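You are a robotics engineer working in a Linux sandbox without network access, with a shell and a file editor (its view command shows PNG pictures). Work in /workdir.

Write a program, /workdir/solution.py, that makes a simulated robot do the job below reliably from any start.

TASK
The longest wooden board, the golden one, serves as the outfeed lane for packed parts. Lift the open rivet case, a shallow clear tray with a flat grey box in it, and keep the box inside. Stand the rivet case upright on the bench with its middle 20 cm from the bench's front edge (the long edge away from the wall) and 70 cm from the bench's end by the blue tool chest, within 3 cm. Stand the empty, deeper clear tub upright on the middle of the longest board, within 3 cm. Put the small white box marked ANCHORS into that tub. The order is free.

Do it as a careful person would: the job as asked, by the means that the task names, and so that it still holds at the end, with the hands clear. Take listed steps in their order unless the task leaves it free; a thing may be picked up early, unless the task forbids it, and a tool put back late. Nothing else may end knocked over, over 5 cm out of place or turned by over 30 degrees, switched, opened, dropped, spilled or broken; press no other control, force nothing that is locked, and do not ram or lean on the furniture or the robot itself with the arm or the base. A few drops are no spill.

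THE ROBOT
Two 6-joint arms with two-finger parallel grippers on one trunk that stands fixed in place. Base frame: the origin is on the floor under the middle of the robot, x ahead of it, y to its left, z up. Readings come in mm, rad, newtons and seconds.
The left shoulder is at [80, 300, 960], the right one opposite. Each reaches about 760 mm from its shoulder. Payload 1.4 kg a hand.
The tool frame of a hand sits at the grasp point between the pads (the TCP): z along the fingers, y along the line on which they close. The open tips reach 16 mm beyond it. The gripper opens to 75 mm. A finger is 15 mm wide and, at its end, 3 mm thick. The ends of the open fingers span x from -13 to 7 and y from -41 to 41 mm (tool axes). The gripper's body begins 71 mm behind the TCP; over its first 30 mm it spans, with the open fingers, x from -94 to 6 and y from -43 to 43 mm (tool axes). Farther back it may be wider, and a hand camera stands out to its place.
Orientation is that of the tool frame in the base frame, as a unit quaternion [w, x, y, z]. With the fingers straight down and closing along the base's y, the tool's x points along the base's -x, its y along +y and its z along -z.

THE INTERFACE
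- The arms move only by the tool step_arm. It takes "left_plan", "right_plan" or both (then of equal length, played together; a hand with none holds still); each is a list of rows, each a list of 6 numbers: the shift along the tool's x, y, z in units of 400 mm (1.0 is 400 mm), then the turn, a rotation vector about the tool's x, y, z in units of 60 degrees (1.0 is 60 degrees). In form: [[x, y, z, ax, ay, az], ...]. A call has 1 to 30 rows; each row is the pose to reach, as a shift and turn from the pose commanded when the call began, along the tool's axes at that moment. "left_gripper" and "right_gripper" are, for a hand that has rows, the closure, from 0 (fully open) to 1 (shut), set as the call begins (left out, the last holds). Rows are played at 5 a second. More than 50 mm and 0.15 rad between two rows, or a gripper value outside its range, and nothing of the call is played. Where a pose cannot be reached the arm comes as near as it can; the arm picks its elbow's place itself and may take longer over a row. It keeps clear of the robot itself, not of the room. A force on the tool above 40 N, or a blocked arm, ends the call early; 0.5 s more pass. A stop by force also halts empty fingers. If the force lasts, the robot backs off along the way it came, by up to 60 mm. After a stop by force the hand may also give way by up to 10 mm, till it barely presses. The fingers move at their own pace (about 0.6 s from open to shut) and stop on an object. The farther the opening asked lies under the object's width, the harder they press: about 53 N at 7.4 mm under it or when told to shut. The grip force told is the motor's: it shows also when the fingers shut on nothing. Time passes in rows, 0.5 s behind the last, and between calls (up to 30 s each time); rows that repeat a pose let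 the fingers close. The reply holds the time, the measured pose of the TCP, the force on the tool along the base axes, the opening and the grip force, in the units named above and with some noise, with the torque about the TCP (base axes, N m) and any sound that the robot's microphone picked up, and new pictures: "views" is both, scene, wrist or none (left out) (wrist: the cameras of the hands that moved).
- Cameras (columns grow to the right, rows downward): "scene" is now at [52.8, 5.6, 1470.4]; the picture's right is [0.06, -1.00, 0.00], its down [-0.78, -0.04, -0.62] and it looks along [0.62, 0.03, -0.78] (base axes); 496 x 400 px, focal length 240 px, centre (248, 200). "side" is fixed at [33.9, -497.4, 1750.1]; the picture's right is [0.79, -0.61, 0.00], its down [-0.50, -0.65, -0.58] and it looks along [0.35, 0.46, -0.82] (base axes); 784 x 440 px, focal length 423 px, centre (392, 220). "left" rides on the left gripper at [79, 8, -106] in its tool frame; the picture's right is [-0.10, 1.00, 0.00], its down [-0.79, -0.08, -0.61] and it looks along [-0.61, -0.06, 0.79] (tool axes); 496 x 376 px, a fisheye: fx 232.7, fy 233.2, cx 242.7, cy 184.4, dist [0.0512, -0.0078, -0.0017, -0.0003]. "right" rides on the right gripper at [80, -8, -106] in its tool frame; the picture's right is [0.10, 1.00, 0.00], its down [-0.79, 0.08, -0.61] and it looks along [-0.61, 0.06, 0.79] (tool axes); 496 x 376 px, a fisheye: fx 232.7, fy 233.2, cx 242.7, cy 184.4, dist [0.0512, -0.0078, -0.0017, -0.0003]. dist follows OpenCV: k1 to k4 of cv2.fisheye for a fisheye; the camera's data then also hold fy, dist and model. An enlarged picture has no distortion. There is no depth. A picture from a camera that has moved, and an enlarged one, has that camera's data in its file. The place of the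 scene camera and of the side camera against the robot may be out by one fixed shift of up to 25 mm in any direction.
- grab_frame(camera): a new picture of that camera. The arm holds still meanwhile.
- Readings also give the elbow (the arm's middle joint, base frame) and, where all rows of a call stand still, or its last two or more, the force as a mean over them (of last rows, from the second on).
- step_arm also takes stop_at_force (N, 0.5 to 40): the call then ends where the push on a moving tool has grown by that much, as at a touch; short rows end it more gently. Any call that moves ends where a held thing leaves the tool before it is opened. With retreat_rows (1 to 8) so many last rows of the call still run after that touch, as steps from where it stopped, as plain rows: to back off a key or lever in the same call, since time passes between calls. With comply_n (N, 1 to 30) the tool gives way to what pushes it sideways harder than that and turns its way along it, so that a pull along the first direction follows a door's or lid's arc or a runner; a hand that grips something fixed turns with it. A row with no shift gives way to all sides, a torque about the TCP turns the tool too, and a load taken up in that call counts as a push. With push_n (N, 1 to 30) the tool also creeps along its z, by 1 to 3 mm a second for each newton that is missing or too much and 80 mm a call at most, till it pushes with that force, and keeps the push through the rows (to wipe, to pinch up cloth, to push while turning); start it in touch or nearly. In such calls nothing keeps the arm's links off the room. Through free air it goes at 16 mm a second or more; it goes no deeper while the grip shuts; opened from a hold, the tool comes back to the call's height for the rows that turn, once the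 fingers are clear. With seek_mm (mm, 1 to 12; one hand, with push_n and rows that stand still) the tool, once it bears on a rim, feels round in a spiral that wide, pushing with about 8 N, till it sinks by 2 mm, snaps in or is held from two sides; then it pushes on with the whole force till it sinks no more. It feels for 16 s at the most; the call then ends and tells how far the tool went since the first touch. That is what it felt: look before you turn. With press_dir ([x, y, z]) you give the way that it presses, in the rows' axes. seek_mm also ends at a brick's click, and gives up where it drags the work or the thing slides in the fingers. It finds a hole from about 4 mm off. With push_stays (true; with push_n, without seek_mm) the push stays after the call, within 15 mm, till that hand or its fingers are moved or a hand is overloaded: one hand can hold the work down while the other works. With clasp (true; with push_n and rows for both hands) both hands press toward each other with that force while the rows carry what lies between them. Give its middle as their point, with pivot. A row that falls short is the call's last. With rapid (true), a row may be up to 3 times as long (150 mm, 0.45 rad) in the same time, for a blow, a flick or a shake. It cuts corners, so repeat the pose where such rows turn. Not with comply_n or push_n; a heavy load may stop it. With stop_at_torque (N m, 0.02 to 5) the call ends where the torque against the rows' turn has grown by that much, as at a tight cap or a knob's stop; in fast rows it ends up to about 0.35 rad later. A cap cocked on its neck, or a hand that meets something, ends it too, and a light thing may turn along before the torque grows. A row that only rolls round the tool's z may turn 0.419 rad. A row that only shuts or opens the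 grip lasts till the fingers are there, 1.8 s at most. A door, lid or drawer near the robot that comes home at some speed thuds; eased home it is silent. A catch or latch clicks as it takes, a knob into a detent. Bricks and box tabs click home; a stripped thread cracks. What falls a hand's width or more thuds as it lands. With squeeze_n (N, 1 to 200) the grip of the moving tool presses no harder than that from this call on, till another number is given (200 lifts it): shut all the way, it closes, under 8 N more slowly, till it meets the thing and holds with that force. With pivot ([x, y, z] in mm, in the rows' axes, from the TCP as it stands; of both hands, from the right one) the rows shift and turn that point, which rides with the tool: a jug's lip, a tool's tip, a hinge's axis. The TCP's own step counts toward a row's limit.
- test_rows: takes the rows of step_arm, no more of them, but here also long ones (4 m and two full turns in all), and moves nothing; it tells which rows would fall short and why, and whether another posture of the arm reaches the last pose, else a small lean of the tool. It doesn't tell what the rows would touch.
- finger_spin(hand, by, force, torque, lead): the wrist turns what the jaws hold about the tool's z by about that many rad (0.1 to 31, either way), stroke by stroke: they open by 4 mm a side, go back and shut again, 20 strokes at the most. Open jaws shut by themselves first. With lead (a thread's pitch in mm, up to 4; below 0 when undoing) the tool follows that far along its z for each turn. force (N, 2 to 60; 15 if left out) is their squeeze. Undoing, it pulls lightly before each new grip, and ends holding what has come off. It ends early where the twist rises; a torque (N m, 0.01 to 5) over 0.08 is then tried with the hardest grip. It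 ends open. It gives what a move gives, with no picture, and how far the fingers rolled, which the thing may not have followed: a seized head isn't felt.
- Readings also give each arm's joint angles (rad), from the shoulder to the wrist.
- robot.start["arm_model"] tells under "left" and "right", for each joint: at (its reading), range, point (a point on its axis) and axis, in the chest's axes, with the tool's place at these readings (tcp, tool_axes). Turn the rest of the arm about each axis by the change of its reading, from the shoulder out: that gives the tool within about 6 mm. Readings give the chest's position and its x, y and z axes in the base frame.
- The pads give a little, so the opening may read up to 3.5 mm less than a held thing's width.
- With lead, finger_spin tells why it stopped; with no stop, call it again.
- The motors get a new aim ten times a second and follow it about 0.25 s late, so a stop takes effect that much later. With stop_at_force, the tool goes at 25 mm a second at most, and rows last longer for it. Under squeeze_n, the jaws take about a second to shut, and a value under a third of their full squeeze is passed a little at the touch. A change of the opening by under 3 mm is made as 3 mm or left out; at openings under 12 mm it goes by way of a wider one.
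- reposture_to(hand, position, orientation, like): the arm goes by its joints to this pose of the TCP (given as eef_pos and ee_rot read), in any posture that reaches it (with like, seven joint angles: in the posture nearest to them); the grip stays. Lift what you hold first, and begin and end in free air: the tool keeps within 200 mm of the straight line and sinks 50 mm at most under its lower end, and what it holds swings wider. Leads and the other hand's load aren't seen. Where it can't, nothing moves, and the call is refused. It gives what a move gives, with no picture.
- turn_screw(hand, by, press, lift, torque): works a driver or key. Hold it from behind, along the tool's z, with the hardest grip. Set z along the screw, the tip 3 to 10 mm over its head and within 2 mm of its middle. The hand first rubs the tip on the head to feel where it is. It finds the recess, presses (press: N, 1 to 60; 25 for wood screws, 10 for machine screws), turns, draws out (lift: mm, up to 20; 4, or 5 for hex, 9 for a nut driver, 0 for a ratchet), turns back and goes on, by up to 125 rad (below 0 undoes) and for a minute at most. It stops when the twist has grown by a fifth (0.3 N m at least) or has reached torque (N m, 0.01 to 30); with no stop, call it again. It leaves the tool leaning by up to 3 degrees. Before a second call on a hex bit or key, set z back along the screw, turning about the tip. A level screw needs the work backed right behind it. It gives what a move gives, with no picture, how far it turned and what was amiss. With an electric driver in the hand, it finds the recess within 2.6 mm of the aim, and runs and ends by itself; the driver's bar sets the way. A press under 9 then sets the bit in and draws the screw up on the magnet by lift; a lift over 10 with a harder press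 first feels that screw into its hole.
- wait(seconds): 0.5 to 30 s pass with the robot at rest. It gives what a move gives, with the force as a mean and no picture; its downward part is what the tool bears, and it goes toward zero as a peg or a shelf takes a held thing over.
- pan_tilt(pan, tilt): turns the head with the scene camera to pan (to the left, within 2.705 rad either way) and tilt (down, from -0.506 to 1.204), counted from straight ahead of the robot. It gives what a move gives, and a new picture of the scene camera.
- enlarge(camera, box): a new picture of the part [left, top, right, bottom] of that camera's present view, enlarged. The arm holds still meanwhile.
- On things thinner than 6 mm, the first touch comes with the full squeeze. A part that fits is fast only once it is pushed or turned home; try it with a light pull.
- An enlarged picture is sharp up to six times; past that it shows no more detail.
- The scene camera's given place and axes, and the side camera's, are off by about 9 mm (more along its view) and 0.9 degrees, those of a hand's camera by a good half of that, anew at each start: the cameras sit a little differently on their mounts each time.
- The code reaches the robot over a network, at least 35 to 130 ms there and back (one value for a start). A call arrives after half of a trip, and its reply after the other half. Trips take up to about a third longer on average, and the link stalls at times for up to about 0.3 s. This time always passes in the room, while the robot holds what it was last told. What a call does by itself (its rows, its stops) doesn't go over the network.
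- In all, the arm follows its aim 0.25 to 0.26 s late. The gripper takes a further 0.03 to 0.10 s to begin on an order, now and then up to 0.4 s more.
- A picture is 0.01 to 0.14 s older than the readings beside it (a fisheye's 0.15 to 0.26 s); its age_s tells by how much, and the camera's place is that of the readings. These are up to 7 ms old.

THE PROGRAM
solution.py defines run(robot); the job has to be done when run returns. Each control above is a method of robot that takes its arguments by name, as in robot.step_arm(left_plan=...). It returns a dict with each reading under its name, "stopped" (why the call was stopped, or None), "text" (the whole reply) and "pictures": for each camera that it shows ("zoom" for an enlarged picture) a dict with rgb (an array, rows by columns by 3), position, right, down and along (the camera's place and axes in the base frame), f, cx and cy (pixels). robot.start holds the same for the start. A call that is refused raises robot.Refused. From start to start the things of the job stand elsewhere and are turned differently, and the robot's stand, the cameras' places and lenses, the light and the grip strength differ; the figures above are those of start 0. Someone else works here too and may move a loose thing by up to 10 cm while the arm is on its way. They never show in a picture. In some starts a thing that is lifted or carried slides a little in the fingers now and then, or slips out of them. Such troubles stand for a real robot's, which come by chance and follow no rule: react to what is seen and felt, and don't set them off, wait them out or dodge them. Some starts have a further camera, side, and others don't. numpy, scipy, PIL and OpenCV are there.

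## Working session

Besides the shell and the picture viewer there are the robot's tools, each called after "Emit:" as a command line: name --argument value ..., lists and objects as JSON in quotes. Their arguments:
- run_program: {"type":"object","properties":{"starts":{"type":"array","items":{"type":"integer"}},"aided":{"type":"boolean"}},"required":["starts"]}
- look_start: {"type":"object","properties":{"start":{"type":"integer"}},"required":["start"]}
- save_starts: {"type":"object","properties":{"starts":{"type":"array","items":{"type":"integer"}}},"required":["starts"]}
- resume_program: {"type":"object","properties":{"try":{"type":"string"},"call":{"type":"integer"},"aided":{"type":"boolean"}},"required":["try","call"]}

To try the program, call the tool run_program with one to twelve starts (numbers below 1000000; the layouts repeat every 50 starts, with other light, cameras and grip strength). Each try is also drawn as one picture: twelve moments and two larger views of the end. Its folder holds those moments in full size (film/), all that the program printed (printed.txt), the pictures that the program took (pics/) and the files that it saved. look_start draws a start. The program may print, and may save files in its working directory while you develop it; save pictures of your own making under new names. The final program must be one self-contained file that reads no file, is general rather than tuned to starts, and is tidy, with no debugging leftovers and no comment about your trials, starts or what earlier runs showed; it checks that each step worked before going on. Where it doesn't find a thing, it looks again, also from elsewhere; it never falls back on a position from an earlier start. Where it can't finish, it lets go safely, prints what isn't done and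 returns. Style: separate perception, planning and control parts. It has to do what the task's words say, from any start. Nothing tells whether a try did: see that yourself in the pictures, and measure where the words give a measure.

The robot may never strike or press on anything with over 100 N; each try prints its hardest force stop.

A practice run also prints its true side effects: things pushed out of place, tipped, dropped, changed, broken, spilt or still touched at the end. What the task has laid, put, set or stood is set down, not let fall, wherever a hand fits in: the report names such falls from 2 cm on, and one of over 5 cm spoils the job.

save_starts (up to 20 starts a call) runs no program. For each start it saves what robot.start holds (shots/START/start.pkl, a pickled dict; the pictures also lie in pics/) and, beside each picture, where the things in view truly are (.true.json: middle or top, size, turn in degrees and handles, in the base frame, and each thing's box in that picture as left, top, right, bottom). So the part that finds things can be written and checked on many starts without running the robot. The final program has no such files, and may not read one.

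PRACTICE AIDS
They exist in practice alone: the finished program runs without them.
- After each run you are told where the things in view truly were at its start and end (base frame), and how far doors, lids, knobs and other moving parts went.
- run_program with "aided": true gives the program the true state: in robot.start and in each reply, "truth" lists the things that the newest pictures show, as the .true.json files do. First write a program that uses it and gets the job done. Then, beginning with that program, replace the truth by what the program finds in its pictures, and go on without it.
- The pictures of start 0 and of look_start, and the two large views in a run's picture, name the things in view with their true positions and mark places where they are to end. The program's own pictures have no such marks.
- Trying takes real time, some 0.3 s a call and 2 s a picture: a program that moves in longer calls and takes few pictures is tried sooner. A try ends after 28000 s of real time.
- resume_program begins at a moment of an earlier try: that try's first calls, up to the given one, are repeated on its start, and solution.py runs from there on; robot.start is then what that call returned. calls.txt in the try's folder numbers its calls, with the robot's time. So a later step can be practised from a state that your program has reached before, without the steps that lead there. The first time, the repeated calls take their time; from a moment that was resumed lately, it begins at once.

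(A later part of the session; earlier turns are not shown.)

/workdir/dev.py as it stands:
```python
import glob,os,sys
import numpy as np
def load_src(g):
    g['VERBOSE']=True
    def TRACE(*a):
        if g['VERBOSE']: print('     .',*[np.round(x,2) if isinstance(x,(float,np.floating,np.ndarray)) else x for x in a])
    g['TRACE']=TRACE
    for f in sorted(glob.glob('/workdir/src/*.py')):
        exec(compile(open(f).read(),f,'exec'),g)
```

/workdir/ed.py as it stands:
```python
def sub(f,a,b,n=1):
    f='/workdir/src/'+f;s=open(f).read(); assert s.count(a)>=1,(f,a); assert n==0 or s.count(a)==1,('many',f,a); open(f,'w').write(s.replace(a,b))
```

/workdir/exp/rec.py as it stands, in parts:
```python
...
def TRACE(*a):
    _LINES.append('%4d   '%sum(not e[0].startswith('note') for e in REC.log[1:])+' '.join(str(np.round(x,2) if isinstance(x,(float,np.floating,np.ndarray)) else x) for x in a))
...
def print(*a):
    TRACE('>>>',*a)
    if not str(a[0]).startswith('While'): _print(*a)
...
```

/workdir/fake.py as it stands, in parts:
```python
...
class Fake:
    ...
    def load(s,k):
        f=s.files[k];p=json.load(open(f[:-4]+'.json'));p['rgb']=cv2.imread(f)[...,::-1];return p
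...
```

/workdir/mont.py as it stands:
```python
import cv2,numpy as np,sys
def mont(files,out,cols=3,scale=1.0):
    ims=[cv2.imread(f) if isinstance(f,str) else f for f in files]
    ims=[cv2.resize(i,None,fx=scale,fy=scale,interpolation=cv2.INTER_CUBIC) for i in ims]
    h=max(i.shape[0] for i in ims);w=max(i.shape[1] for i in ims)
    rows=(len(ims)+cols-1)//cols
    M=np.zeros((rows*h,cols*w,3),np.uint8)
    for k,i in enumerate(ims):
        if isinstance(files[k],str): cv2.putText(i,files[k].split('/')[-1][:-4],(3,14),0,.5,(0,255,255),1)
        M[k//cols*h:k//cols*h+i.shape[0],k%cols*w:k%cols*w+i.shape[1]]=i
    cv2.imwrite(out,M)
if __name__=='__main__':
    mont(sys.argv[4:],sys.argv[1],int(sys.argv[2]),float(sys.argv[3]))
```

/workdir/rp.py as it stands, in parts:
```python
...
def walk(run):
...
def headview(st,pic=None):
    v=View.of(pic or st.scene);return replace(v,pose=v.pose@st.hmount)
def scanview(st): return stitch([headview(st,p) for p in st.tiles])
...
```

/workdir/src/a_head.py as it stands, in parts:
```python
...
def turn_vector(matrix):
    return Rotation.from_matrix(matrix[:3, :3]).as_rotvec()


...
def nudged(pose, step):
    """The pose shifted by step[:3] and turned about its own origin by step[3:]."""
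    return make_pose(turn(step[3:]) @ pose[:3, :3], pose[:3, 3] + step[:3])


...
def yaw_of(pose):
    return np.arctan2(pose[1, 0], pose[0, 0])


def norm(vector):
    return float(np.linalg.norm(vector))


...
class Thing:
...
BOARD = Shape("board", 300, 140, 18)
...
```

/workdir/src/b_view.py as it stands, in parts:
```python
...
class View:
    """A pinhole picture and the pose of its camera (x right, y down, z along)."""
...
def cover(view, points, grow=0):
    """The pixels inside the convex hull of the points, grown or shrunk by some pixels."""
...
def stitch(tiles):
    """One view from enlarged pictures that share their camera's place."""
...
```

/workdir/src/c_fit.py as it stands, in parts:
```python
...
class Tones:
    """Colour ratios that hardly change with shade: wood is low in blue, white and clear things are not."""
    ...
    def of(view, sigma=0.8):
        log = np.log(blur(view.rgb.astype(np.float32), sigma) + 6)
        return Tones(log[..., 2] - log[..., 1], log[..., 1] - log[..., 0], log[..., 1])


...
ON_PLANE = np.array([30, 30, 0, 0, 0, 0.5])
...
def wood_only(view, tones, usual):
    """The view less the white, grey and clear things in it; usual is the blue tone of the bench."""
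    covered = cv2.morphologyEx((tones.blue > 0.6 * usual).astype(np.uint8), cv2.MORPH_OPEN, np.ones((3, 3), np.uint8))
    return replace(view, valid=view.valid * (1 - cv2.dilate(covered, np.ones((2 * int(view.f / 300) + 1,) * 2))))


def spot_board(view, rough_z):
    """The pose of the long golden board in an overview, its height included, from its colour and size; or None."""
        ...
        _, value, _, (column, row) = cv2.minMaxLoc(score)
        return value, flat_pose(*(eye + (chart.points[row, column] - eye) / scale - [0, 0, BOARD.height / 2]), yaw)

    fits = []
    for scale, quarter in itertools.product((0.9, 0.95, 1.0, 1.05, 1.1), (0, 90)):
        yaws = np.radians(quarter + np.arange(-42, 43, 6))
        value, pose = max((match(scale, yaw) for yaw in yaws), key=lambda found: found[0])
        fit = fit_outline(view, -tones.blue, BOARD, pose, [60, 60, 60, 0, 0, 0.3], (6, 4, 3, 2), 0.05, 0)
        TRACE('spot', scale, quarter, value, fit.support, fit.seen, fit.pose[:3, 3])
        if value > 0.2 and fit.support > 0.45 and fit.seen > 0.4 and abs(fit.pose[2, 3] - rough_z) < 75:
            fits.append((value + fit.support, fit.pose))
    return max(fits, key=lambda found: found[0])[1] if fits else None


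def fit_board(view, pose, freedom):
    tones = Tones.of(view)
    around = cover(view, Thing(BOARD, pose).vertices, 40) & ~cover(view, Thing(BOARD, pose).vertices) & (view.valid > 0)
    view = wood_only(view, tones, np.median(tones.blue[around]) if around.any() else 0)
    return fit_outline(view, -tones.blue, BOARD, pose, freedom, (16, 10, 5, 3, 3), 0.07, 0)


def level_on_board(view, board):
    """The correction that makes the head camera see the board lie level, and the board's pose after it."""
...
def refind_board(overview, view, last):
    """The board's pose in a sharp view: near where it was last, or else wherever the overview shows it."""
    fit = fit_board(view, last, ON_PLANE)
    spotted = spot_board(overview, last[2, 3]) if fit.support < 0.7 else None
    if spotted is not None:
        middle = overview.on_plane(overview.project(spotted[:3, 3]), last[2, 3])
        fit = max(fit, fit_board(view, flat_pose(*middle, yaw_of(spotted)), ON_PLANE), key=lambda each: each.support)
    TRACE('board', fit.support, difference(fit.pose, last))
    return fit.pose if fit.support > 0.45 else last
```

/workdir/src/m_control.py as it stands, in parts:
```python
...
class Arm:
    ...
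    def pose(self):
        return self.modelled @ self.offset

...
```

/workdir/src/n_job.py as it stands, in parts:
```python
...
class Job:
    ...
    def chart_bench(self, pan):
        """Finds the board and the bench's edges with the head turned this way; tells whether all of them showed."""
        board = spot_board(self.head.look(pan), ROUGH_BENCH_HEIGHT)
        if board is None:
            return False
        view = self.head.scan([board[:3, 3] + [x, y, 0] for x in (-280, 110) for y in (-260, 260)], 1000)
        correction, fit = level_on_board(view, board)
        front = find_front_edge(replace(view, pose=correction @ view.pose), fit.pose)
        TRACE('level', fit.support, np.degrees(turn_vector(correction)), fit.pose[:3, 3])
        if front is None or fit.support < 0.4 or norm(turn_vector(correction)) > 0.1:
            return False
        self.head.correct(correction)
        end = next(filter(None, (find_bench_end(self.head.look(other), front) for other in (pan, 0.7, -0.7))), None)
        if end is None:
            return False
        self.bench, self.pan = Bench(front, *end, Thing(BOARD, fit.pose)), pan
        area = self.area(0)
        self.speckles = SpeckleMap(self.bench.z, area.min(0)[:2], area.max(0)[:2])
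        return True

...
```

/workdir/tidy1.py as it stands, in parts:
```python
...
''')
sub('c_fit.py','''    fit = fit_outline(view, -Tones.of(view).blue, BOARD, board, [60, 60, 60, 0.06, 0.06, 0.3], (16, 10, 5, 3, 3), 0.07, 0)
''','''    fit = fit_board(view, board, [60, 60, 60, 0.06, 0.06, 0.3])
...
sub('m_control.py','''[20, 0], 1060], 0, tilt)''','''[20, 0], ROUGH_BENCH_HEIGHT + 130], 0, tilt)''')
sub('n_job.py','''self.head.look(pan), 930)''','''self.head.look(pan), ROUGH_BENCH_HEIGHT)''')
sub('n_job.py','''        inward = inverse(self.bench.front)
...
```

View /tmp/a.png

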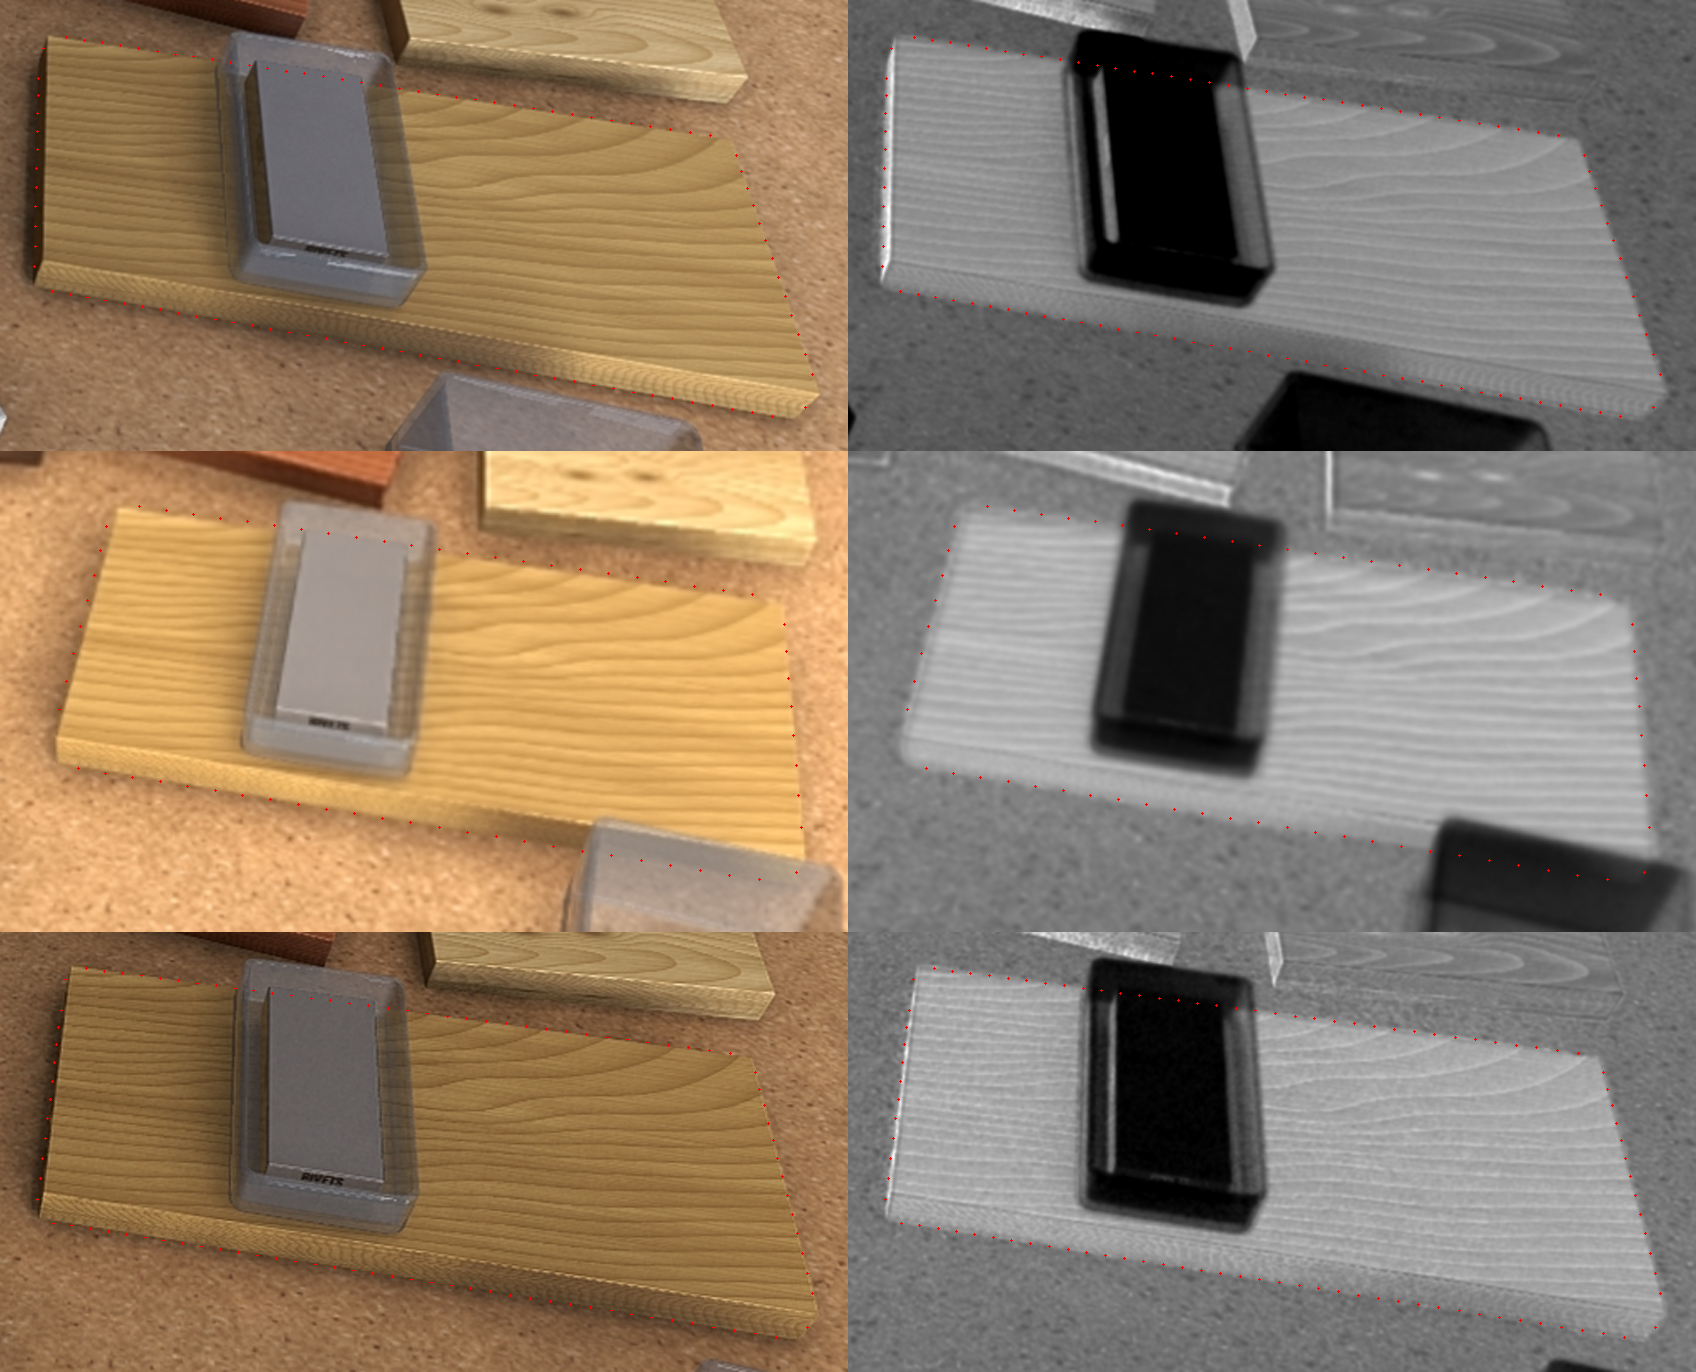

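```bash
cd /workdir && cat > t66.py <<'E'
from rp import *
import rp,pickle,glob
LOG=[];rp.TRACE=lambda *a:LOG.append(a)
rng=np.random.default_rng(0)
sup=[];fails=0;n=0;wrong=[]
for d in sorted(glob.glob('runs/02[126]*/log.pkl')):
    run=d.split('/')[1]
    if run=='026_start116': continue
    out=[]
    for st in walk(run):
        if st.tag!='note:survey' or not st.tiles: continue
        v=scanview(st);ov=headview(st);true=st.bench.board.pose
        f=fit_board(v,true,ON_PLANE);sup.append(f.support)
        e0=norm((f.pose-true)[:3,3])
        a=rng.uniform(0,6.3);r=rng.uniform(10,100)
        last=nudged(true,np.r_[r*np.cos(a),r*np.sin(a),0,0,0,rng.uniform(-.3,.3)*rng.integers(2)])
        LOG.clear();w=fit_board(v,last,ON_PLANE)
        if norm((w.pose-true)[:3,3])>5: wrong.append(w.support)
        p=refind_board(ov,v,last);e=norm((p-true)[:3,3]);n+=1
        out.append('%.2f/%.1f/%.1f'%(f.support,e0,e)+(' BAD(%.2f %.0f)'%(w.support,r) if e>4 else ''))
    print(run,*out,flush=True)
print(np.sort(sup)[:10],np.sort(wrong)[-20:])
E
OMP_NUM_THREADS=1 python3 t66.py
```

```text
021_start108 0.98/0.0/0.0 0.99/0.0/0.0 0.98/0.0/0.0 0.98/0.0/0.0
021_start58 0.92/0.0/0.0 0.92/0.0/0.0 0.92/0.0/0.0 0.92/0.0/0.0
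021_start70 0.97/0.0/0.0 0.97/0.0/0.0 0.96/0.0/0.0 0.97/0.0/0.0 0.97/0.0/0.0 0.95/0.0/0.0
021_start71 0.93/0.0/0.0 0.93/0.0/0.0 0.95/0.0/0.0 0.94/0.0/0.0 0.93/0.0/0.0 0.95/0.0/0.0
021_start72 0.93/0.0/0.0 0.94/0.0/0.0 0.94/0.0/0.0 0.93/0.0/0.0 0.94/0.0/0.0 0.96/0.0/0.0
021_start73 0.83/0.0/0.0 0.84/0.0/0.0 0.83/0.0/0.0 0.84/0.0/0.0 0.86/0.0/0.0
021_start74 0.80/0.0/0.0 0.81/0.0/0.0 0.81/0.0/0.0 0.83/0.0/0.0 0.83/0.0/0.0 0.83/0.1/0.1
021_start75 0.98/0.0/0.0 0.98/0.0/0.0 0.97/0.0/0.0 0.99/0.0/0.0 0.98/0.0/0.0 0.98/0.0/0.0
021_start76 0.96/0.0/0.0 0.96/0.0/0.0 0.95/0.0/0.0 0.96/0.0/0.0
021_start77 0.92/0.0/0.0 0.92/0.0/0.0 0.95/0.0/0.0 0.96/0.0/0.0
021_start78 0.99/0.0/0.0 0.99/0.0/0.0 0.99/0.0/0.0 1.00/0.0/0.0 0.99/0.0/0.0
021_start79 0.98/0.0/0.0 0.99/0.0/0.0 0.99/0.0/0.0 0.99/0.0/0.0 0.99/0.0/0.0
022_start101 0.91/0.0/0.0 0.92/0.0/0.0 0.89/0.1/0.1 0.90/0.0/0.0 0.94/0.0/0.0
022_start102 0.79/0.0/0.0 0.86/0.0/0.0 0.86/0.0/0.0 0.85/0.0/0.0 0.80/0.0/0.0 0.85/0.0/0.0 0.84/0.0/0.0
022_start103 0.91/0.0/0.0 0.91/0.0/0.0 0.94/0.0/0.0 0.92/0.0/0.0 0.93/0.0/0.0 0.94/0.0/0.0
022_start104 0.86/0.0/0.0 0.92/0.0/0.0 0.91/0.0/0.0 0.90/0.0/0.0 0.86/0.0/0.0 0.89/0.0/0.0
022_start105 0.95/0.0/0.0 0.98/0.0/0.0 0.96/0.0/0.0 0.95/0.0/0.0 0.96/0.0/0.0 0.98/0.0/0.0 0.96/0.0/0.0 0.94/0.0/0.0 0.96/0.0/0.0 0.97/0.0/0.0
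022_start106 0.90/0.0/0.0 0.91/0.0/0.0 0.97/0.0/0.0 0.99/0.0/0.0
022_start107 0.96/0.0/0.0 0.96/0.0/0.0 0.94/0.0/0.0 0.98/0.0/0.0 0.97/0.0/0.0 0.98/0.0/0.0
022_start109 0.97/0.0/0.0 0.96/0.0/0.0 0.96/0.0/0.0 0.98/0.0/0.0 0.97/0.0/0.0
022_start110 0.95/0.0/0.0 0.95/0.0/0.0 0.95/0.0/0.0 0.95/0.0/0.0 0.92/0.0/0.0 0.94/0.0/0.0 0.94/0.0/0.0
022_start111 0.92/0.0/0.0 0.94/0.0/0.0 0.93/0.0/0.0 0.95/0.0/0.0 0.94/0.0/0.0
022_start112 0.95/0.0/0.0 0.94/0.0/0.0 0.96/0.0/0.0 0.95/0.0/0.0 0.97/0.0/0.0 0.96/0.0/0.0
022_start113 0.71/0.0/0.0 0.74/0.0/0.0 0.72/0.0/0.0 0.82/0.0/0.0 0.82/0.0/0.0
026_start114 0.96/0.0/0.0 0.94/0.0/0.0 0.94/0.0/0.0 0.94/0.0/0.0
026_start115 0.96/0.0/0.0 0.97/0.0/0.0 0.96/0.0/0.0 0.96/0.0/0.0
026_start117 0.90/0.0/0.0 0.90/0.0/0.0 0.87/0.1/0.1 0.90/0.0/0.0 0.88/0.0/0.0
026_start118 0.91/0.0/0.0 0.95/0.0/0.0 0.94/0.0/0.0 0.92/0.0/0.0 0.94/0.0/0.0
026_start119 0.81/0.0/0.0 0.81/0.0/0.0 0.83/0.0/0.0 0.82/0.0/0.0 0.82/0.0/0.0
026_start120 0.82/0.0/0.0 0.86/0.0/0.0 0.91/0.0/0.0 0.90/0.0/0.0
026_start121 0.84/0.0/0.0 0.86/0.0/0.1 0.84/0.0/0.0 0.85/0.0/0.0 0.88/0.0/0.0 0.85/0.0/0.0
026_start122 0.87/0.0/0.0 0.91/0.0/0.0 0.88/0.0/0.0 0.88/0.0/0.0 0.89/0.0/0.0
026_start123 0.93/0.0/0.0 0.93/0.0/0.0 0.94/0.0/0.0 0.96/0.0/0.0
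026_start37 0.98/0.0/0.0 0.97/0.0/0.0 0.98/0.0/0.0 0.97/0.0/0.0 0.97/0.0/0.0
026_start87 0.94/0.0/0.0 0.93/0.0/0.0 0.95/0.0/0.0 0.93/0.0/0.0 0.95/0.0/0.0 0.95/0.0/0.0
[ 0.71  0.72  0.74  0.79  0.8   0.8   0.81  0.81  0.81  0.81] [ 0.52  0.52  0.52  0.52  0.53  0.53  0.53  0.54  0.54  0.55  0.56  0.56  0.58  0.59  0.59  0.61  0.62  0.62  0.62  0.62]
```

```bash
cd /workdir && cat > t67.py <<'E'
from rp import *
import rp,pickle
rp.VERBOSE=False
D=pickle.load(open('boards.pkl','rb'))
real=fit_outline;W=[]
for k,(sc,tiles,c) in sorted(D.items()):
    ov=View.of(sc);v=stitch([View.of(p) for p in tiles]);F=[]
    def spy(*a,**kw): f=real(*a,**kw);F.append(f);return f
    rp.fit_outline=spy;b=spot_board(ov,920);rp.fit_outline=real
    bad=[f for f in F if abs(np.cos(yaw_of(f.pose)-yaw_of(b)))<0.7]
    f=max(bad,key=lambda f:f.support);cor,g=level_on_board(v,f.pose)
    W.append((round(g.support,2),round(g.seen,2),round(np.degrees(norm(turn_vector(cor))),1),k))
print(sorted(W)[-25:])
E
OMP_NUM_THREADS=1 python3 t67.py
```

```text
[(0.45, 0.85, np.float64(1.5), 37), (0.45, 0.85, np.float64(15.3), 2), (0.46, 0.83, np.float64(2.3), 55), (0.46, 0.91, np.float64(5.8), 101), (0.46, 0.97, np.float64(16.9), 9), (0.47, 0.79, np.float64(0.4), 38), (0.47, 0.85, np.float64(2.5), 1), (0.47, 0.85, np.float64(5.6), 28), (0.49, 0.8, np.float64(0.9), 108), (0.49, 0.92, np.float64(2.8), 116), (0.5, 0.71, np.float64(3.3), 8), (0.51, 0.67, np.float64(6.7), 16), (0.51, 0.97, np.float64(16.9), 109), (0.52, 0.68, np.float64(7.2), 58), (0.53, 0.81, np.float64(11.4), 13), (0.54, 0.91, np.float64(17.5), 59), (0.55, 0.82, np.float64(11.4), 30), (0.61, 0.67, np.float64(8.5), 34), (0.61, 0.9, np.float64(20.6), 21), (0.62, 0.72, np.float64(9.9), 71), (0.63, 0.68, np.float64(8.1), 66), (0.64, 0.49, np.float64(0.9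), 110), (0.7, 0.64, np.float64(6.6), 35), (0.72, 0.89, np.float64(21.8), 14), (0.8, 0.5, np.float64(0.4), 76)]
```

```bash
cd /workdir && python3 - <<'E'
from ed import sub
sub('c_fit.py','''    tones = Tones.of(view)
    around = cover(view, Thing(BOARD, pose).vertices, 40) & ~cover(view, Thing(BOARD, pose).vertices) & (view.valid > 0)
''','''    tones, corners = Tones.of(view), Thing(BOARD, pose).vertices
    around = cover(view, corners, 40) & ~cover(view, corners) & (view.valid > 0)
''')
sub('c_fit.py','''    spotted = spot_board(overview, last[2, 3]) if fit.support < 0.7 else None''','''    spotted = spot_board(overview, last[2, 3]) if fit.support < 0.8 else None''')
sub('c_fit.py','''    return fit.pose if fit.support > 0.45 else last''','''    return fit.pose if fit.support > 0.5 else last''')
sub('c_fit.py','''    covered = cv2.morphologyEx((tones.blue > 0.6 * usual).astype(np.uint8), cv2.MORPH_OPEN, np.ones((3, 3), np.uint8))
    return replace(view, valid=view.valid * (1 - cv2.dilate(covered, np.ones((2 * int(view.f / 300) + 1,) * 2))))
''','''    covered = cv2.morphologyEx((tones.blue > 0.6 * usual).astype(np.uint8), cv2.MORPH_OPEN, np.ones((3, 3), np.uint8))
    fringe = np.ones((2 * int(view.f / 300) + 1,) * 2, np.uint8)
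    return replace(view, valid=view.valid * (1 - cv2.dilate(covered, fringe)))
''')
sub('c_fit.py','''        TRACE('spot', scale, quarter, value, fit.support, fit.seen, fit.pose[:3, 3])
''','''        if quarter: TRACE('spot', scale, quarter, value, fit.support, fit.seen, fit.pose[:3, 3])
''')
sub('n_job.py','''        if front is None or fit.support < 0.4 or norm(turn_vector(correction)) > 0.1:''','''        if front is None or fit.support < 0.55 or fit.seen < 0.6 or norm(turn_vector(correction)) > 0.1:''')
E
cat final.py build.sh lint.py exp/rec.py; sed -n 100,175p src/c_fit.py
```

```text
import glob,re,ast
out=[]
for f in sorted(glob.glob('src/*.py')):
    for l in open(f).read().split('\n')[:-1]:
        if re.search(r'\b(TRACE|NOTE|SAY)\(',l) or l.strip()=='before = arm.pose': continue
        out.append(l)
s='\n'.join(out)+'\n'
ast.parse(s)
open('solution.py','w').write(s)
print(len(out),'lines')
for i,l in enumerate(out,1):
    if len(l)>120: print(i,len(l),l.strip()[:70])
cat src/*.py exp/rec.py > solution.py && python3 -c "import ast;ast.parse(open('solution.py').read())" && wc -l solution.py
import ast,collections,re
s=open('solution.py').read();t=ast.parse(s)
names=collections.Counter(n.id for n in ast.walk(t) if isinstance(n,ast.Name) and isinstance(n.ctx,ast.Load))
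attrs=collections.Counter(n.attr for n in ast.walk(t) if isinstance(n,ast.Attribute) and isinstance(n.ctx,ast.Load))
for n in ast.walk(t):
    if isinstance(n,(ast.FunctionDef,ast.ClassDef)) and not names[n.name] and not attrs[n.name] and not n.name.startswith('__'): print('unused def',n.name)
    if isinstance(n,(ast.Import,ast.ImportFrom)):
        for a in n.names:
            if not names[a.asname or a.name]: print('unused import',a.name)
    if isinstance(n,ast.FunctionDef):
        loads={x.id for x in ast.walk(n) if isinstance(x,ast.Name) and isinstance(x.ctx,ast.Load)}
        stores={x.id for x in ast.walk(n) if isinstance(x,ast.Name) and isinstance(x.ctx,ast.Store)}
        for v in stores-loads-{'_'}: print('unused var',n.name,v)
        for a in n.args.args:
            if a.arg not in loads and a.arg!='self': print('unused arg',n.name,a.arg)
    if isinstance(n,ast.Attribute) and isinstance(n.ctx,ast.Store) and not attrs[n.attr]: print('unused attr',n.attr)
for n in t.body:
    for c in [n]+(n.body if isinstance(n,ast.ClassDef) else []):
        if isinstance(c,(ast.Assign,ast.AnnAssign)):
            for x in ast.walk(c):
                if isinstance(x,ast.Name) and isinstance(x.ctx,ast.Store) and not names[x.id] and not attrs[x.id]: print('unused const',x.id)
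import builtins
defined={n.name for n in ast.walk(t) if isinstance(n,(ast.FunctionDef,ast.ClassDef))}|{n.id for n in ast.walk(t) if isinstance(n,ast.Name) and isinstance(n.ctx,ast.Store)}|{a.arg for n in ast.walk(t) if isinstance(n,ast.arguments) for a in n.args+n.kwonlyargs+[x for x in (n.vararg,n.kwarg) if x]}|{a.asname or a.name for n in ast.walk(t) if isinstance(n,(ast.Import,ast.ImportFrom)) for a in n.names}|set(dir(builtins))|{n.name for n in ast.walk(t) if isinstance(n,ast.ExceptHandler)}
print('undefined',set(names)-defined)
print([l for l in s.split('\n') if re.search(r'truth|pickle|open\(|#',l) and '====' not in l])


import pickle as _pickle, traceback as _tb
class _Rec:
    def __init__(s, robot):
        s._r=robot; s.start=robot.start; s.Refused=robot.Refused; s.log=[('start',{},robot.start)]
    def __getattr__(s, name):
        f=getattr(s._r,name)
        def call(**kw):
            r=f(**kw); s.log.append((name,kw,r)); return r
        return call
_LINES=[]
def NOTE(tag, **kw): REC.log.append(('note:'+tag,kw,{}))
def TRACE(*a):
    _LINES.append('%4d   '%sum(not e[0].startswith('note') for e in REC.log[1:])+' '.join(str(np.round(x,2) if isinstance(x,(float,np.floating,np.ndarray)) else x) for x in a))
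def SAY(m):
    h=m.thing.pose@m.grasp.local
    TRACE('>>> %s %s t%.0f w%.0f c%.1f %s'%(m.thing.shape.name[:3],m.arm.side[0],np.degrees(np.arccos(-h[2,2])),m.grasp.width,m.cost,np.round(m.goal[:2,3]).tolist()))
    NOTE('move',name=m.thing.shape.name,side=m.arm.side,pose=m.thing.pose,local=m.grasp.local,goal=m.goal,path=m.path)
_print=print
def print(*a):
    TRACE('>>>',*a)
    if not str(a[0]).startswith('While'): _print(*a)
_run=run
def run(robot):
    global REC
    np.set_printoptions(suppress=True,linewidth=200)
    REC=_Rec(robot)
    try: _run(REC)
    except Exception:
        print(_tb.format_exc()[-900:])
    finally:
        _pickle.dump(REC.log,open('log.pkl','wb'));open('trace.txt','w').write('\n'.join(_LINES)+'\n')
        self.points = apply(frame, np.dstack([xs, ys, np.zeros_like(xs)]))
        self.pixels = view.project(self.points).astype(np.float32)
        self.valid = self.draw(view.valid.astype(np.float32)) > 0.99

    def draw(self, image):
        return cv2.remap(image, self.pixels, None, cv2.INTER_LINEAR, borderMode=cv2.BORDER_CONSTANT)


def wood_only(view, tones, usual):
    """The view less the white, grey and clear things in it; usual is the blue tone of the bench."""
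    covered = cv2.morphologyEx((tones.blue > 0.6 * usual).astype(np.uint8), cv2.MORPH_OPEN, np.ones((3, 3), np.uint8))
    fringe = np.ones((2 * int(view.f / 300) + 1,) * 2, np.uint8)
    return replace(view, valid=view.valid * (1 - cv2.dilate(covered, fringe)))


def spot_board(view, rough_z):
    """The pose of the long golden board in an overview, its height included, from its colour and size; or None."""
    tones, cell, eye = Tones.of(view, 0.6), 5, view.pose[:3, 3]
    chart = Chart(view, flat_pose(0, 0, rough_z + BOARD.height / 2, 0), *WITHIN_REACH, cell)
    blue, green = chart.draw(tones.blue), chart.draw(tones.green)
    wood = chart.valid & (blue < -0.12) & (green < -0.02)
    if wood.sum() < 2000:
        return None
    usual = np.median(blue[wood])
    view = wood_only(view, tones, usual)
    golden = np.clip((usual - blue - 0.03) / 0.12, 0, 1) * (green > np.median(green[wood]) - 0.06)
    golden = (np.where(chart.draw(view.valid) > 0, golden, 0.35) * chart.valid).astype(np.float32)

    def match(scale, yaw):
        kernel = np.zeros((2, 91, 91), np.uint8)
        for layer, rim in zip(kernel, (0, 40)):
            size = (np.array([BOARD.length, BOARD.width]) * scale + rim) / cell
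            cv2.fillConvexPoly(layer, np.rint(cv2.boxPoints(((45, 45), size, np.degrees(yaw)))).astype(np.int32), 1)
        inside, ring = kernel[0].astype(np.float32), (kernel[1] - kernel[0]).astype(np.float32)
        score = cv2.filter2D(golden, -1, inside / inside.sum() - ring / ring.sum(), borderType=cv2.BORDER_CONSTANT)
        _, value, _, (column, row) = cv2.minMaxLoc(score)
        return value, flat_pose(*(eye + (chart.points[row, column] - eye) / scale - [0, 0, BOARD.height / 2]), yaw)

    fits = []
    for scale, quarter in itertools.product((0.9, 0.95, 1.0, 1.05, 1.1), (0, 90)):
        yaws = np.radians(quarter + np.arange(-42, 43, 6))
        value, pose = max((match(scale, yaw) for yaw in yaws), key=lambda found: found[0])
        fit = fit_outline(view, -tones.blue, BOARD, pose, [60, 60, 60, 0, 0, 0.3], (6, 4, 3, 2), 0.05, 0)
        if quarter: TRACE('spot', scale, quarter, value, fit.support, fit.seen, fit.pose[:3, 3])
        if value > 0.2 and fit.support > 0.45 and fit.seen > 0.4 and abs(fit.pose[2, 3] - rough_z) < 75:
            fits.append((value + fit.support, fit.pose))
    return max(fits, key=lambda found: found[0])[1] if fits else None


def fit_board(view, pose, freedom):
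    tones, corners = Tones.of(view), Thing(BOARD, pose).vertices
    around = cover(view, corners, 40) & ~cover(view, corners) & (view.valid > 0)
    view = wood_only(view, tones, np.median(tones.blue[around]) if around.any() else 0)
    return fit_outline(view, -tones.blue, BOARD, pose, freedom, (16, 10, 5, 3, 3), 0.07, 0)


def level_on_board(view, board):
    """The correction that makes the head camera see the board lie level, and the board's pose after it."""
    fit = fit_board(view, board, [60, 60, 60, 0.06, 0.06, 0.3])
    lean = np.cross(fit.pose[:3, 2], [0, 0, 1])
    eye = view.pose[:3, 3]
    correction = make_pose(turn(lean), eye - turn(lean) @ eye)
    board = correction @ fit.pose
    return correction, replace(fit, pose=flat_pose(*board[:3, 3], yaw_of(board)))


def refind_board(overview, view, last):
    """The board's pose in a sharp view: near where it was last, or else wherever the overview shows it."""
    fit = fit_board(view, last, ON_PLANE)
    spotted = spot_board(overview, last[2, 3]) if fit.support < 0.8 else None
    if spotted is not None:
        middle = overview.on_plane(overview.project(spotted[:3, 3]), last[2, 3])
        fit = max(fit, fit_board(view, flat_pose(*middle, yaw_of(spotted)), ON_PLANE), key=lambda each: each.support)
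    TRACE('board', fit.support, difference(fit.pose, last))
    return fit.pose if fit.support > 0.5 else last
```

```bash
cd /workdir && bash build.sh
```

```text
1963 solution.py
```

Emit:
run_program --starts '[116,38,124,125,126,127,128,129,130,131,132,133]' --aided true

```text
start 116: the program ran to its end; ended at 308 s after 178 calls; force stops 0; side effects: none; picture: runs/027_start116/film.png
truly, at the start (base frame, mm): rivet case middle [640.0, -140.0, 950.0], turned -90.0 degrees; bench wing top top [920.0, 130.0, 920.0], turned -90.0 degrees; wall anchor tub middle [484.0, -152.0, 946.0], turned 110.0 degrees; oak sign board middle [640.0, -180.0, 929.0], turned -90.0 degrees; box of anchors middle [467.0, 41.0, 940.0], turned -73.0 degrees; box of rivets middle [640.0, -140.0, 950.0], turned -90.0 degrees
truly, at the end (base frame, mm): rivet case middle [629.0, 64.0, 932.0], turned -58.0 degrees; bench wing top top [920.0, 130.0, 920.0], turned -90.0 degrees; wall anchor tub middle [643.0, -181.0, 964.0], turned 91.0 degrees; oak sign board middle [640.0, -180.0, 929.0], turned -90.0 degrees; box of anchors middle [639.0, -182.0, 962.0], turned -90.0 degrees
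All is in place.

start 38: the program ran to its end; ended at 324 s after 192 calls; force stops 0; side effects: none; picture: runs/027_start38/film.png
truly, at the start (base frame, mm): rivet case middle [590.0, -190.0, 950.0], turned -90.0 degrees; bench wing top top [870.0, 80.0, 920.0], turned -90.0 degrees; wall anchor tub middle [430.0, -260.0, 946.0], turned -92.0 degrees; oak sign board middle [590.0, -230.0, 929.0], turned -90.0 degrees; box of anchors middle [429.0, -21.0, 940.0], turned 122.0 degrees; box of rivets middle [590.0, -190.0, 950.0], turned -90.0 degrees; rubber stamp middle [700.0, 425.0, 959.0], turned -78.0 degrees; sponge middle [725.0, 315.0, 936.0]; sanding block middle [735.0, 205.0, 935.0], turned -18.0 degrees
truly, at the end (base frame, mm): rivet case middle [579.0, 11.0, 932.0], turned -61.0 degrees; bench wing top top [870.0, 80.0, 920.0], turned -90.0 degrees; wall anchor tub middle [590.0, -230.0, 964.0], turned -101.0 degrees; oak sign board middle [590.0, -230.0, 929.0], turned -90.0 degrees; box of anchors middle [592.0, -230.0, 962.0], turned 79.0 degrees
All is in place.

start 124: the program ran to its end; ended at 291 s after 180 calls; force stops 0; side effects: none; picture: runs/027_start124/film.png
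truly, at the start (base frame, mm): rivet case middle [640.0, 10.0, 950.0], turned -90.0 degrees; bench wing top top [920.0, 280.0, 920.0], turned -90.0 degrees; wall anchor tub middle [492.0, -81.0, 946.0], turned -143.0 degrees; oak sign board middle [640.0, -30.0, 929.0], turned -90.0 degrees; box of anchors middle [489.0, 132.0, 940.0], turned 112.0 degrees; box of rivets middle [640.0, 10.0, 950.0], turned -90.0 degrees
truly, at the end (base frame, mm): rivet case middle [635.0, 214.0, 932.0], turned -90.0 degrees; bench wing top top [920.0, 280.0, 920.0], turned -90.0 degrees; wall anchor tub middle [648.0, -28.0, 964.0], turned -130.0 degrees; oak sign board middle [640.0, -30.0, 929.0], turned -90.0 degrees; box of anchors middle [648.0, -30.0, 962.0], turned 51.0 degrees
All is in place.

start 125: the program ran to its end; ended at 365 s after 217 calls; force stops 0; side effects: none; picture: runs/027_start125/film.png
truly, at the start (base frame, mm): rivet case middle [640.0, -140.0, 950.0], turned -90.0 degrees; bench wing top top [920.0, 130.0, 920.0], turned -90.0 degrees; wall anchor tub middle [491.0, -194.0, 946.0], turned -129.0 degrees; oak sign board middle [640.0, -180.0, 929.0], turned -90.0 degrees; box of anchors middle [494.0, -9.0, 940.0], turned 53.0 degrees; box of rivets middle [640.0, -140.0, 950.0], turned -90.0 degrees
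truly, at the end (base frame, mm): rivet case middle [635.0, 66.0, 932.0], turned -110.0 degrees; bench wing top top [920.0, 130.0, 920.0], turned -90.0 degrees; wall anchor tub middle [643.0, -178.0, 964.0], turned 178.0 degrees; oak sign board middle [640.0, -180.0, 929.0], turned -90.0 degrees; box of anchors middle [644.0, -179.0, 962.0], turned -2.0 degrees
All is in place.

start 126: the program ran to its end; ended at 249 s after 145 calls; force stops 0; side effects: none; picture: runs/027_start126/film.png
truly, at the start (base frame, mm): rivet case middle [590.0, -140.0, 950.0], turned -90.0 degrees; bench wing top top [870.0, 130.0, 920.0], turned -90.0 degrees; wall anchor tub middle [452.0, -235.0, 946.0], turned -98.0 degrees; oak sign board middle [590.0, -180.0, 929.0], turned -90.0 degrees; box of anchors middle [414.0, -27.0, 940.0], turned 5.0 degrees; box of rivets middle [590.0, -140.0, 950.0], turned -90.0 degrees; sponge middle [725.0, 365.0, 936.0]; sanding block middle [735.0, 255.0, 935.0], turned -18.0 degrees; rubber stamp middle [700.0, 475.0, 959.0], turned -78.0 degrees; pine blank middle [750.0, -270.0, 929.0], turned -87.0 degrees
truly, at the end (base frame, mm): rivet case middle [585.0, 63.0, 932.0], turned -40.0 degrees; bench wing top top [870.0, 130.0, 920.0], turned -90.0 degrees; wall anchor tub middle [590.0, -179.0, 964.0], turned -99.0 degrees; oak sign board middle [590.0, -180.0, 929.0], turned -90.0 degrees; box of anchors middle [589.0, -180.0, 962.0], turned -100.0 degrees
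All is in place.

start 127: the program ran to its end; ended at 266 s after 153 calls; force stops 0; side effects: none; picture: runs/027_start127/film.png
truly, at the start (base frame, mm): rivet case middle [540.0, -90.0, 950.0], turned -90.0 degrees; bench wing top top [820.0, 180.0, 920.0], turned -90.0 degrees; wall anchor tub middle [411.0, -229.0, 946.0], turned 2.0 degrees; oak sign board middle [540.0, -130.0, 929.0], turned -90.0 degrees; box of anchors middle [418.0, 60.0, 940.0], turned -96.0 degrees; sanding block middle [685.0, 305.0, 935.0], turned -18.0 degrees; sponge middle [675.0, 415.0, 936.0]; rubber stamp middle [650.0, 525.0, 959.0], turned -78.0 degrees; walnut blank middle [690.0, 145.0, 929.0], turned -84.0 degrees
truly, at the end (base frame, mm): rivet case middle [527.0, 114.0, 932.0], turned -70.0 degrees; bench wing top top [820.0, 180.0, 920.0], turned -90.0 degrees; wall anchor tub middle [543.0, -131.0, 964.0], turned 0.0 degrees; oak sign board middle [540.0, -130.0, 929.0], turned -90.0 degrees; box of anchors middle [542.0, -132.0, 962.0], turned 180.0 degrees
All is in place.

start 128: the program ran to its end; ended at 347 s after 216 calls; force stops 0; side effects: none; picture: runs/027_start128/film.png
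truly, at the start (base frame, mm): rivet case middle [590.0, -140.0, 950.0], turned -90.0 degrees; bench wing top top [870.0, 130.0, 920.0], turned -90.0 degrees; wall anchor tub middle [432.0, -180.0, 946.0], turned 136.0 degrees; oak sign board middle [590.0, -180.0, 929.0], turned -90.0 degrees; box of anchors middle [424.0, 33.0, 940.0], turned 144.0 degrees; box of rivets middle [590.0, -140.0, 950.0], turned -90.0 degrees; sponge middle [725.0, 365.0, 936.0]; sanding block middle [735.0, 255.0, 935.0], turned -18.0 degrees; rubber stamp middle [700.0, 475.0, 959.0], turned -78.0 degrees; pine blank middle [750.0, -270.0, 929.0], turned -87.0 degrees
truly, at the end (base frame, mm): rivet case middle [581.0, 68.0, 932.0], turned -49.0 degrees; bench wing top top [870.0, 130.0, 920.0], turned -90.0 degrees; wall anchor tub middle [592.0, -182.0, 964.0], turned 119.0 degrees; oak sign board middle [590.0, -180.0, 929.0], turned -90.0 degrees; box of anchors middle [589.0, -183.0, 962.0], turned 118.0 degrees
All is in place.

start 129: the program ran to its end; ended at 243 s after 145 calls; force stops 0; side effects: none; picture: runs/027_start129/film.png
truly, at the start (base frame, mm): rivet case middle [590.0, -140.0, 950.0], turned -90.0 degrees; bench wing top top [870.0, 130.0, 920.0], turned -90.0 degrees; wall anchor tub middle [455.0, -265.0, 946.0], turned 168.0 degrees; oak sign board middle [590.0, -180.0, 929.0], turned -90.0 degrees; box of anchors middle [424.0, 16.0, 940.0], turned -125.0 degrees; box of rivets middle [590.0, -140.0, 950.0], turned -90.0 degrees; sponge middle [725.0, 365.0, 936.0]; sanding block middle [735.0, 255.0, 935.0], turned -18.0 degrees; rubber stamp middle [700.0, 475.0, 959.0], turned -78.0 degrees
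truly, at the end (base frame, mm): rivet case middle [584.0, 65.0, 932.0], turned -50.0 degrees; bench wing top top [870.0, 130.0, 920.0], turned -90.0 degrees; wall anchor tub middle [591.0, -178.0, 964.0], turned 179.0 degrees; oak sign board middle [590.0, -180.0, 929.0], turned -90.0 degrees; box of anchors middle [592.0, -179.0, 962.0], turned 179.0 degrees
All is in place.

start 130: the program ran to its end; ended at 522 s after 293 calls; force stops 0; side effects: none; picture: runs/027_start130/film.png
truly, at the start (base frame, mm): rivet case middle [640.0, -90.0, 950.0], turned -90.0 degrees; bench wing top top [920.0, 180.0, 920.0], turned -90.0 degrees; wall anchor tub middle [477.0, -76.0, 946.0], turned 54.0 degrees; oak sign board middle [640.0, -130.0, 929.0], turned -90.0 degrees; box of anchors middle [516.0, 93.0, 940.0], turned -100.0 degrees; box of rivets middle [640.0, -90.0, 950.0], turned -90.0 degrees
truly, at the end (base frame, mm): rivet case middle [635.0, 112.0, 932.0], turned -100.0 degrees; bench wing top top [920.0, 180.0, 920.0], turned -90.0 degrees; wall anchor tub middle [645.0, -130.0, 964.0], turned 1.0 degrees; oak sign board middle [640.0, -130.0, 929.0], turned -90.0 degrees; box of anchors middle [643.0, -130.0, 962.0], turned 1.0 degrees
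All is in place.

start 131: the program ran to its end; ended at 249 s after 140 calls; force stops 0; side effects: none; picture: runs/027_start131/film.png
truly, at the start (base frame, mm): rivet case middle [590.0, -40.0, 950.0], turned -90.0 degrees; bench wing top top [870.0, 230.0, 920.0], turned -90.0 degrees; wall anchor tub middle [431.0, -201.0, 946.0], turned -165.0 degrees; oak sign board middle [590.0, -80.0, 929.0], turned -90.0 degrees; box of anchors middle [473.0, -84.0, 940.0], turned 97.0 degrees; sanding block middle [735.0, 355.0, 935.0], turned -18.0 degrees; box of rivets middle [590.0, -40.0, 950.0], turned -90.0 degrees; walnut blank middle [740.0, 195.0, 929.0], turned -84.0 degrees
truly, at the end (base frame, mm): rivet case middle [581.0, 163.0, 932.0], turned -91.0 degrees; bench wing top top [870.0, 230.0, 920.0], turned -90.0 degrees; wall anchor tub middle [592.0, -79.0, 964.0], turned -161.0 degrees; oak sign board middle [590.0, -80.0, 929.0], turned -90.0 degrees; box of anchors middle [590.0, -80.0, 962.0], turned 19.0 degrees
All is in place.

start 132: the program ran to its end; ended at 309 s after 183 calls; force stops 0; side effects: none; picture: runs/027_start132/film.png
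truly, at the start (base frame, mm): rivet case middle [590.0, -90.0, 950.0], turned -90.0 degrees; bench wing top top [870.0, 180.0, 920.0], turned -90.0 degrees; wall anchor tub middle [430.0, -147.0, 946.0], turned 132.0 degrees; oak sign board middle [590.0, -130.0, 929.0], turned -90.0 degrees; box of anchors middle [424.0, 70.0, 940.0], turned 23.0 degrees; box of rivets middle [590.0, -90.0, 950.0], turned -90.0 degrees; sanding block middle [735.0, 305.0, 935.0], turned -18.0 degrees; sponge middle [725.0, 415.0, 936.0]
truly, at the end (base frame, mm): rivet case middle [577.0, 109.0, 932.0], turned -50.0 degrees; bench wing top top [870.0, 180.0, 920.0], turned -90.0 degrees; wall anchor tub middle [593.0, -131.0, 964.0], turned -170.0 degrees; oak sign board middle [590.0, -130.0, 929.0], turned -90.0 degrees; box of anchors middle [590.0, -133.0, 962.0], turned 9.0 degrees
All is in place.

start 133: the program ran to its end; ended at 325 s after 199 calls; force stops 0; side effects: none; picture: runs/027_start133/film.png
truly, at the start (base frame, mm): rivet case middle [590.0, -140.0, 950.0], turned -90.0 degrees; bench wing top top [870.0, 130.0, 920.0], turned -90.0 degrees; wall anchor tub middle [446.0, -170.0, 946.0], turned -87.0 degrees; oak sign board middle [590.0, -180.0, 929.0], turned -90.0 degrees; box of anchors middle [458.0, -14.0, 940.0], turned 77.0 degrees; box of rivets middle [590.0, -140.0, 950.0], turned -90.0 degrees; sponge middle [725.0, 365.0, 936.0]; sanding block middle [735.0, 255.0, 935.0], turned -18.0 degrees; rubber stamp middle [700.0, 475.0, 959.0], turned -78.0 degrees; pine blank middle [750.0, -270.0, 929.0], turned -87.0 degrees
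truly, at the end (base frame, mm): rivet case middle [586.0, 65.0, 932.0], turned -40.0 degrees; bench wing top top [870.0, 130.0, 920.0], turned -90.0 degrees; wall anchor tub middle [592.0, -180.0, 964.0], turned -80.0 degrees; oak sign board middle [590.0, -180.0, 929.0], turned -90.0 degrees; box of anchors middle [589.0, -180.0, 962.0], turned 100.0 degrees
All is in place.
```

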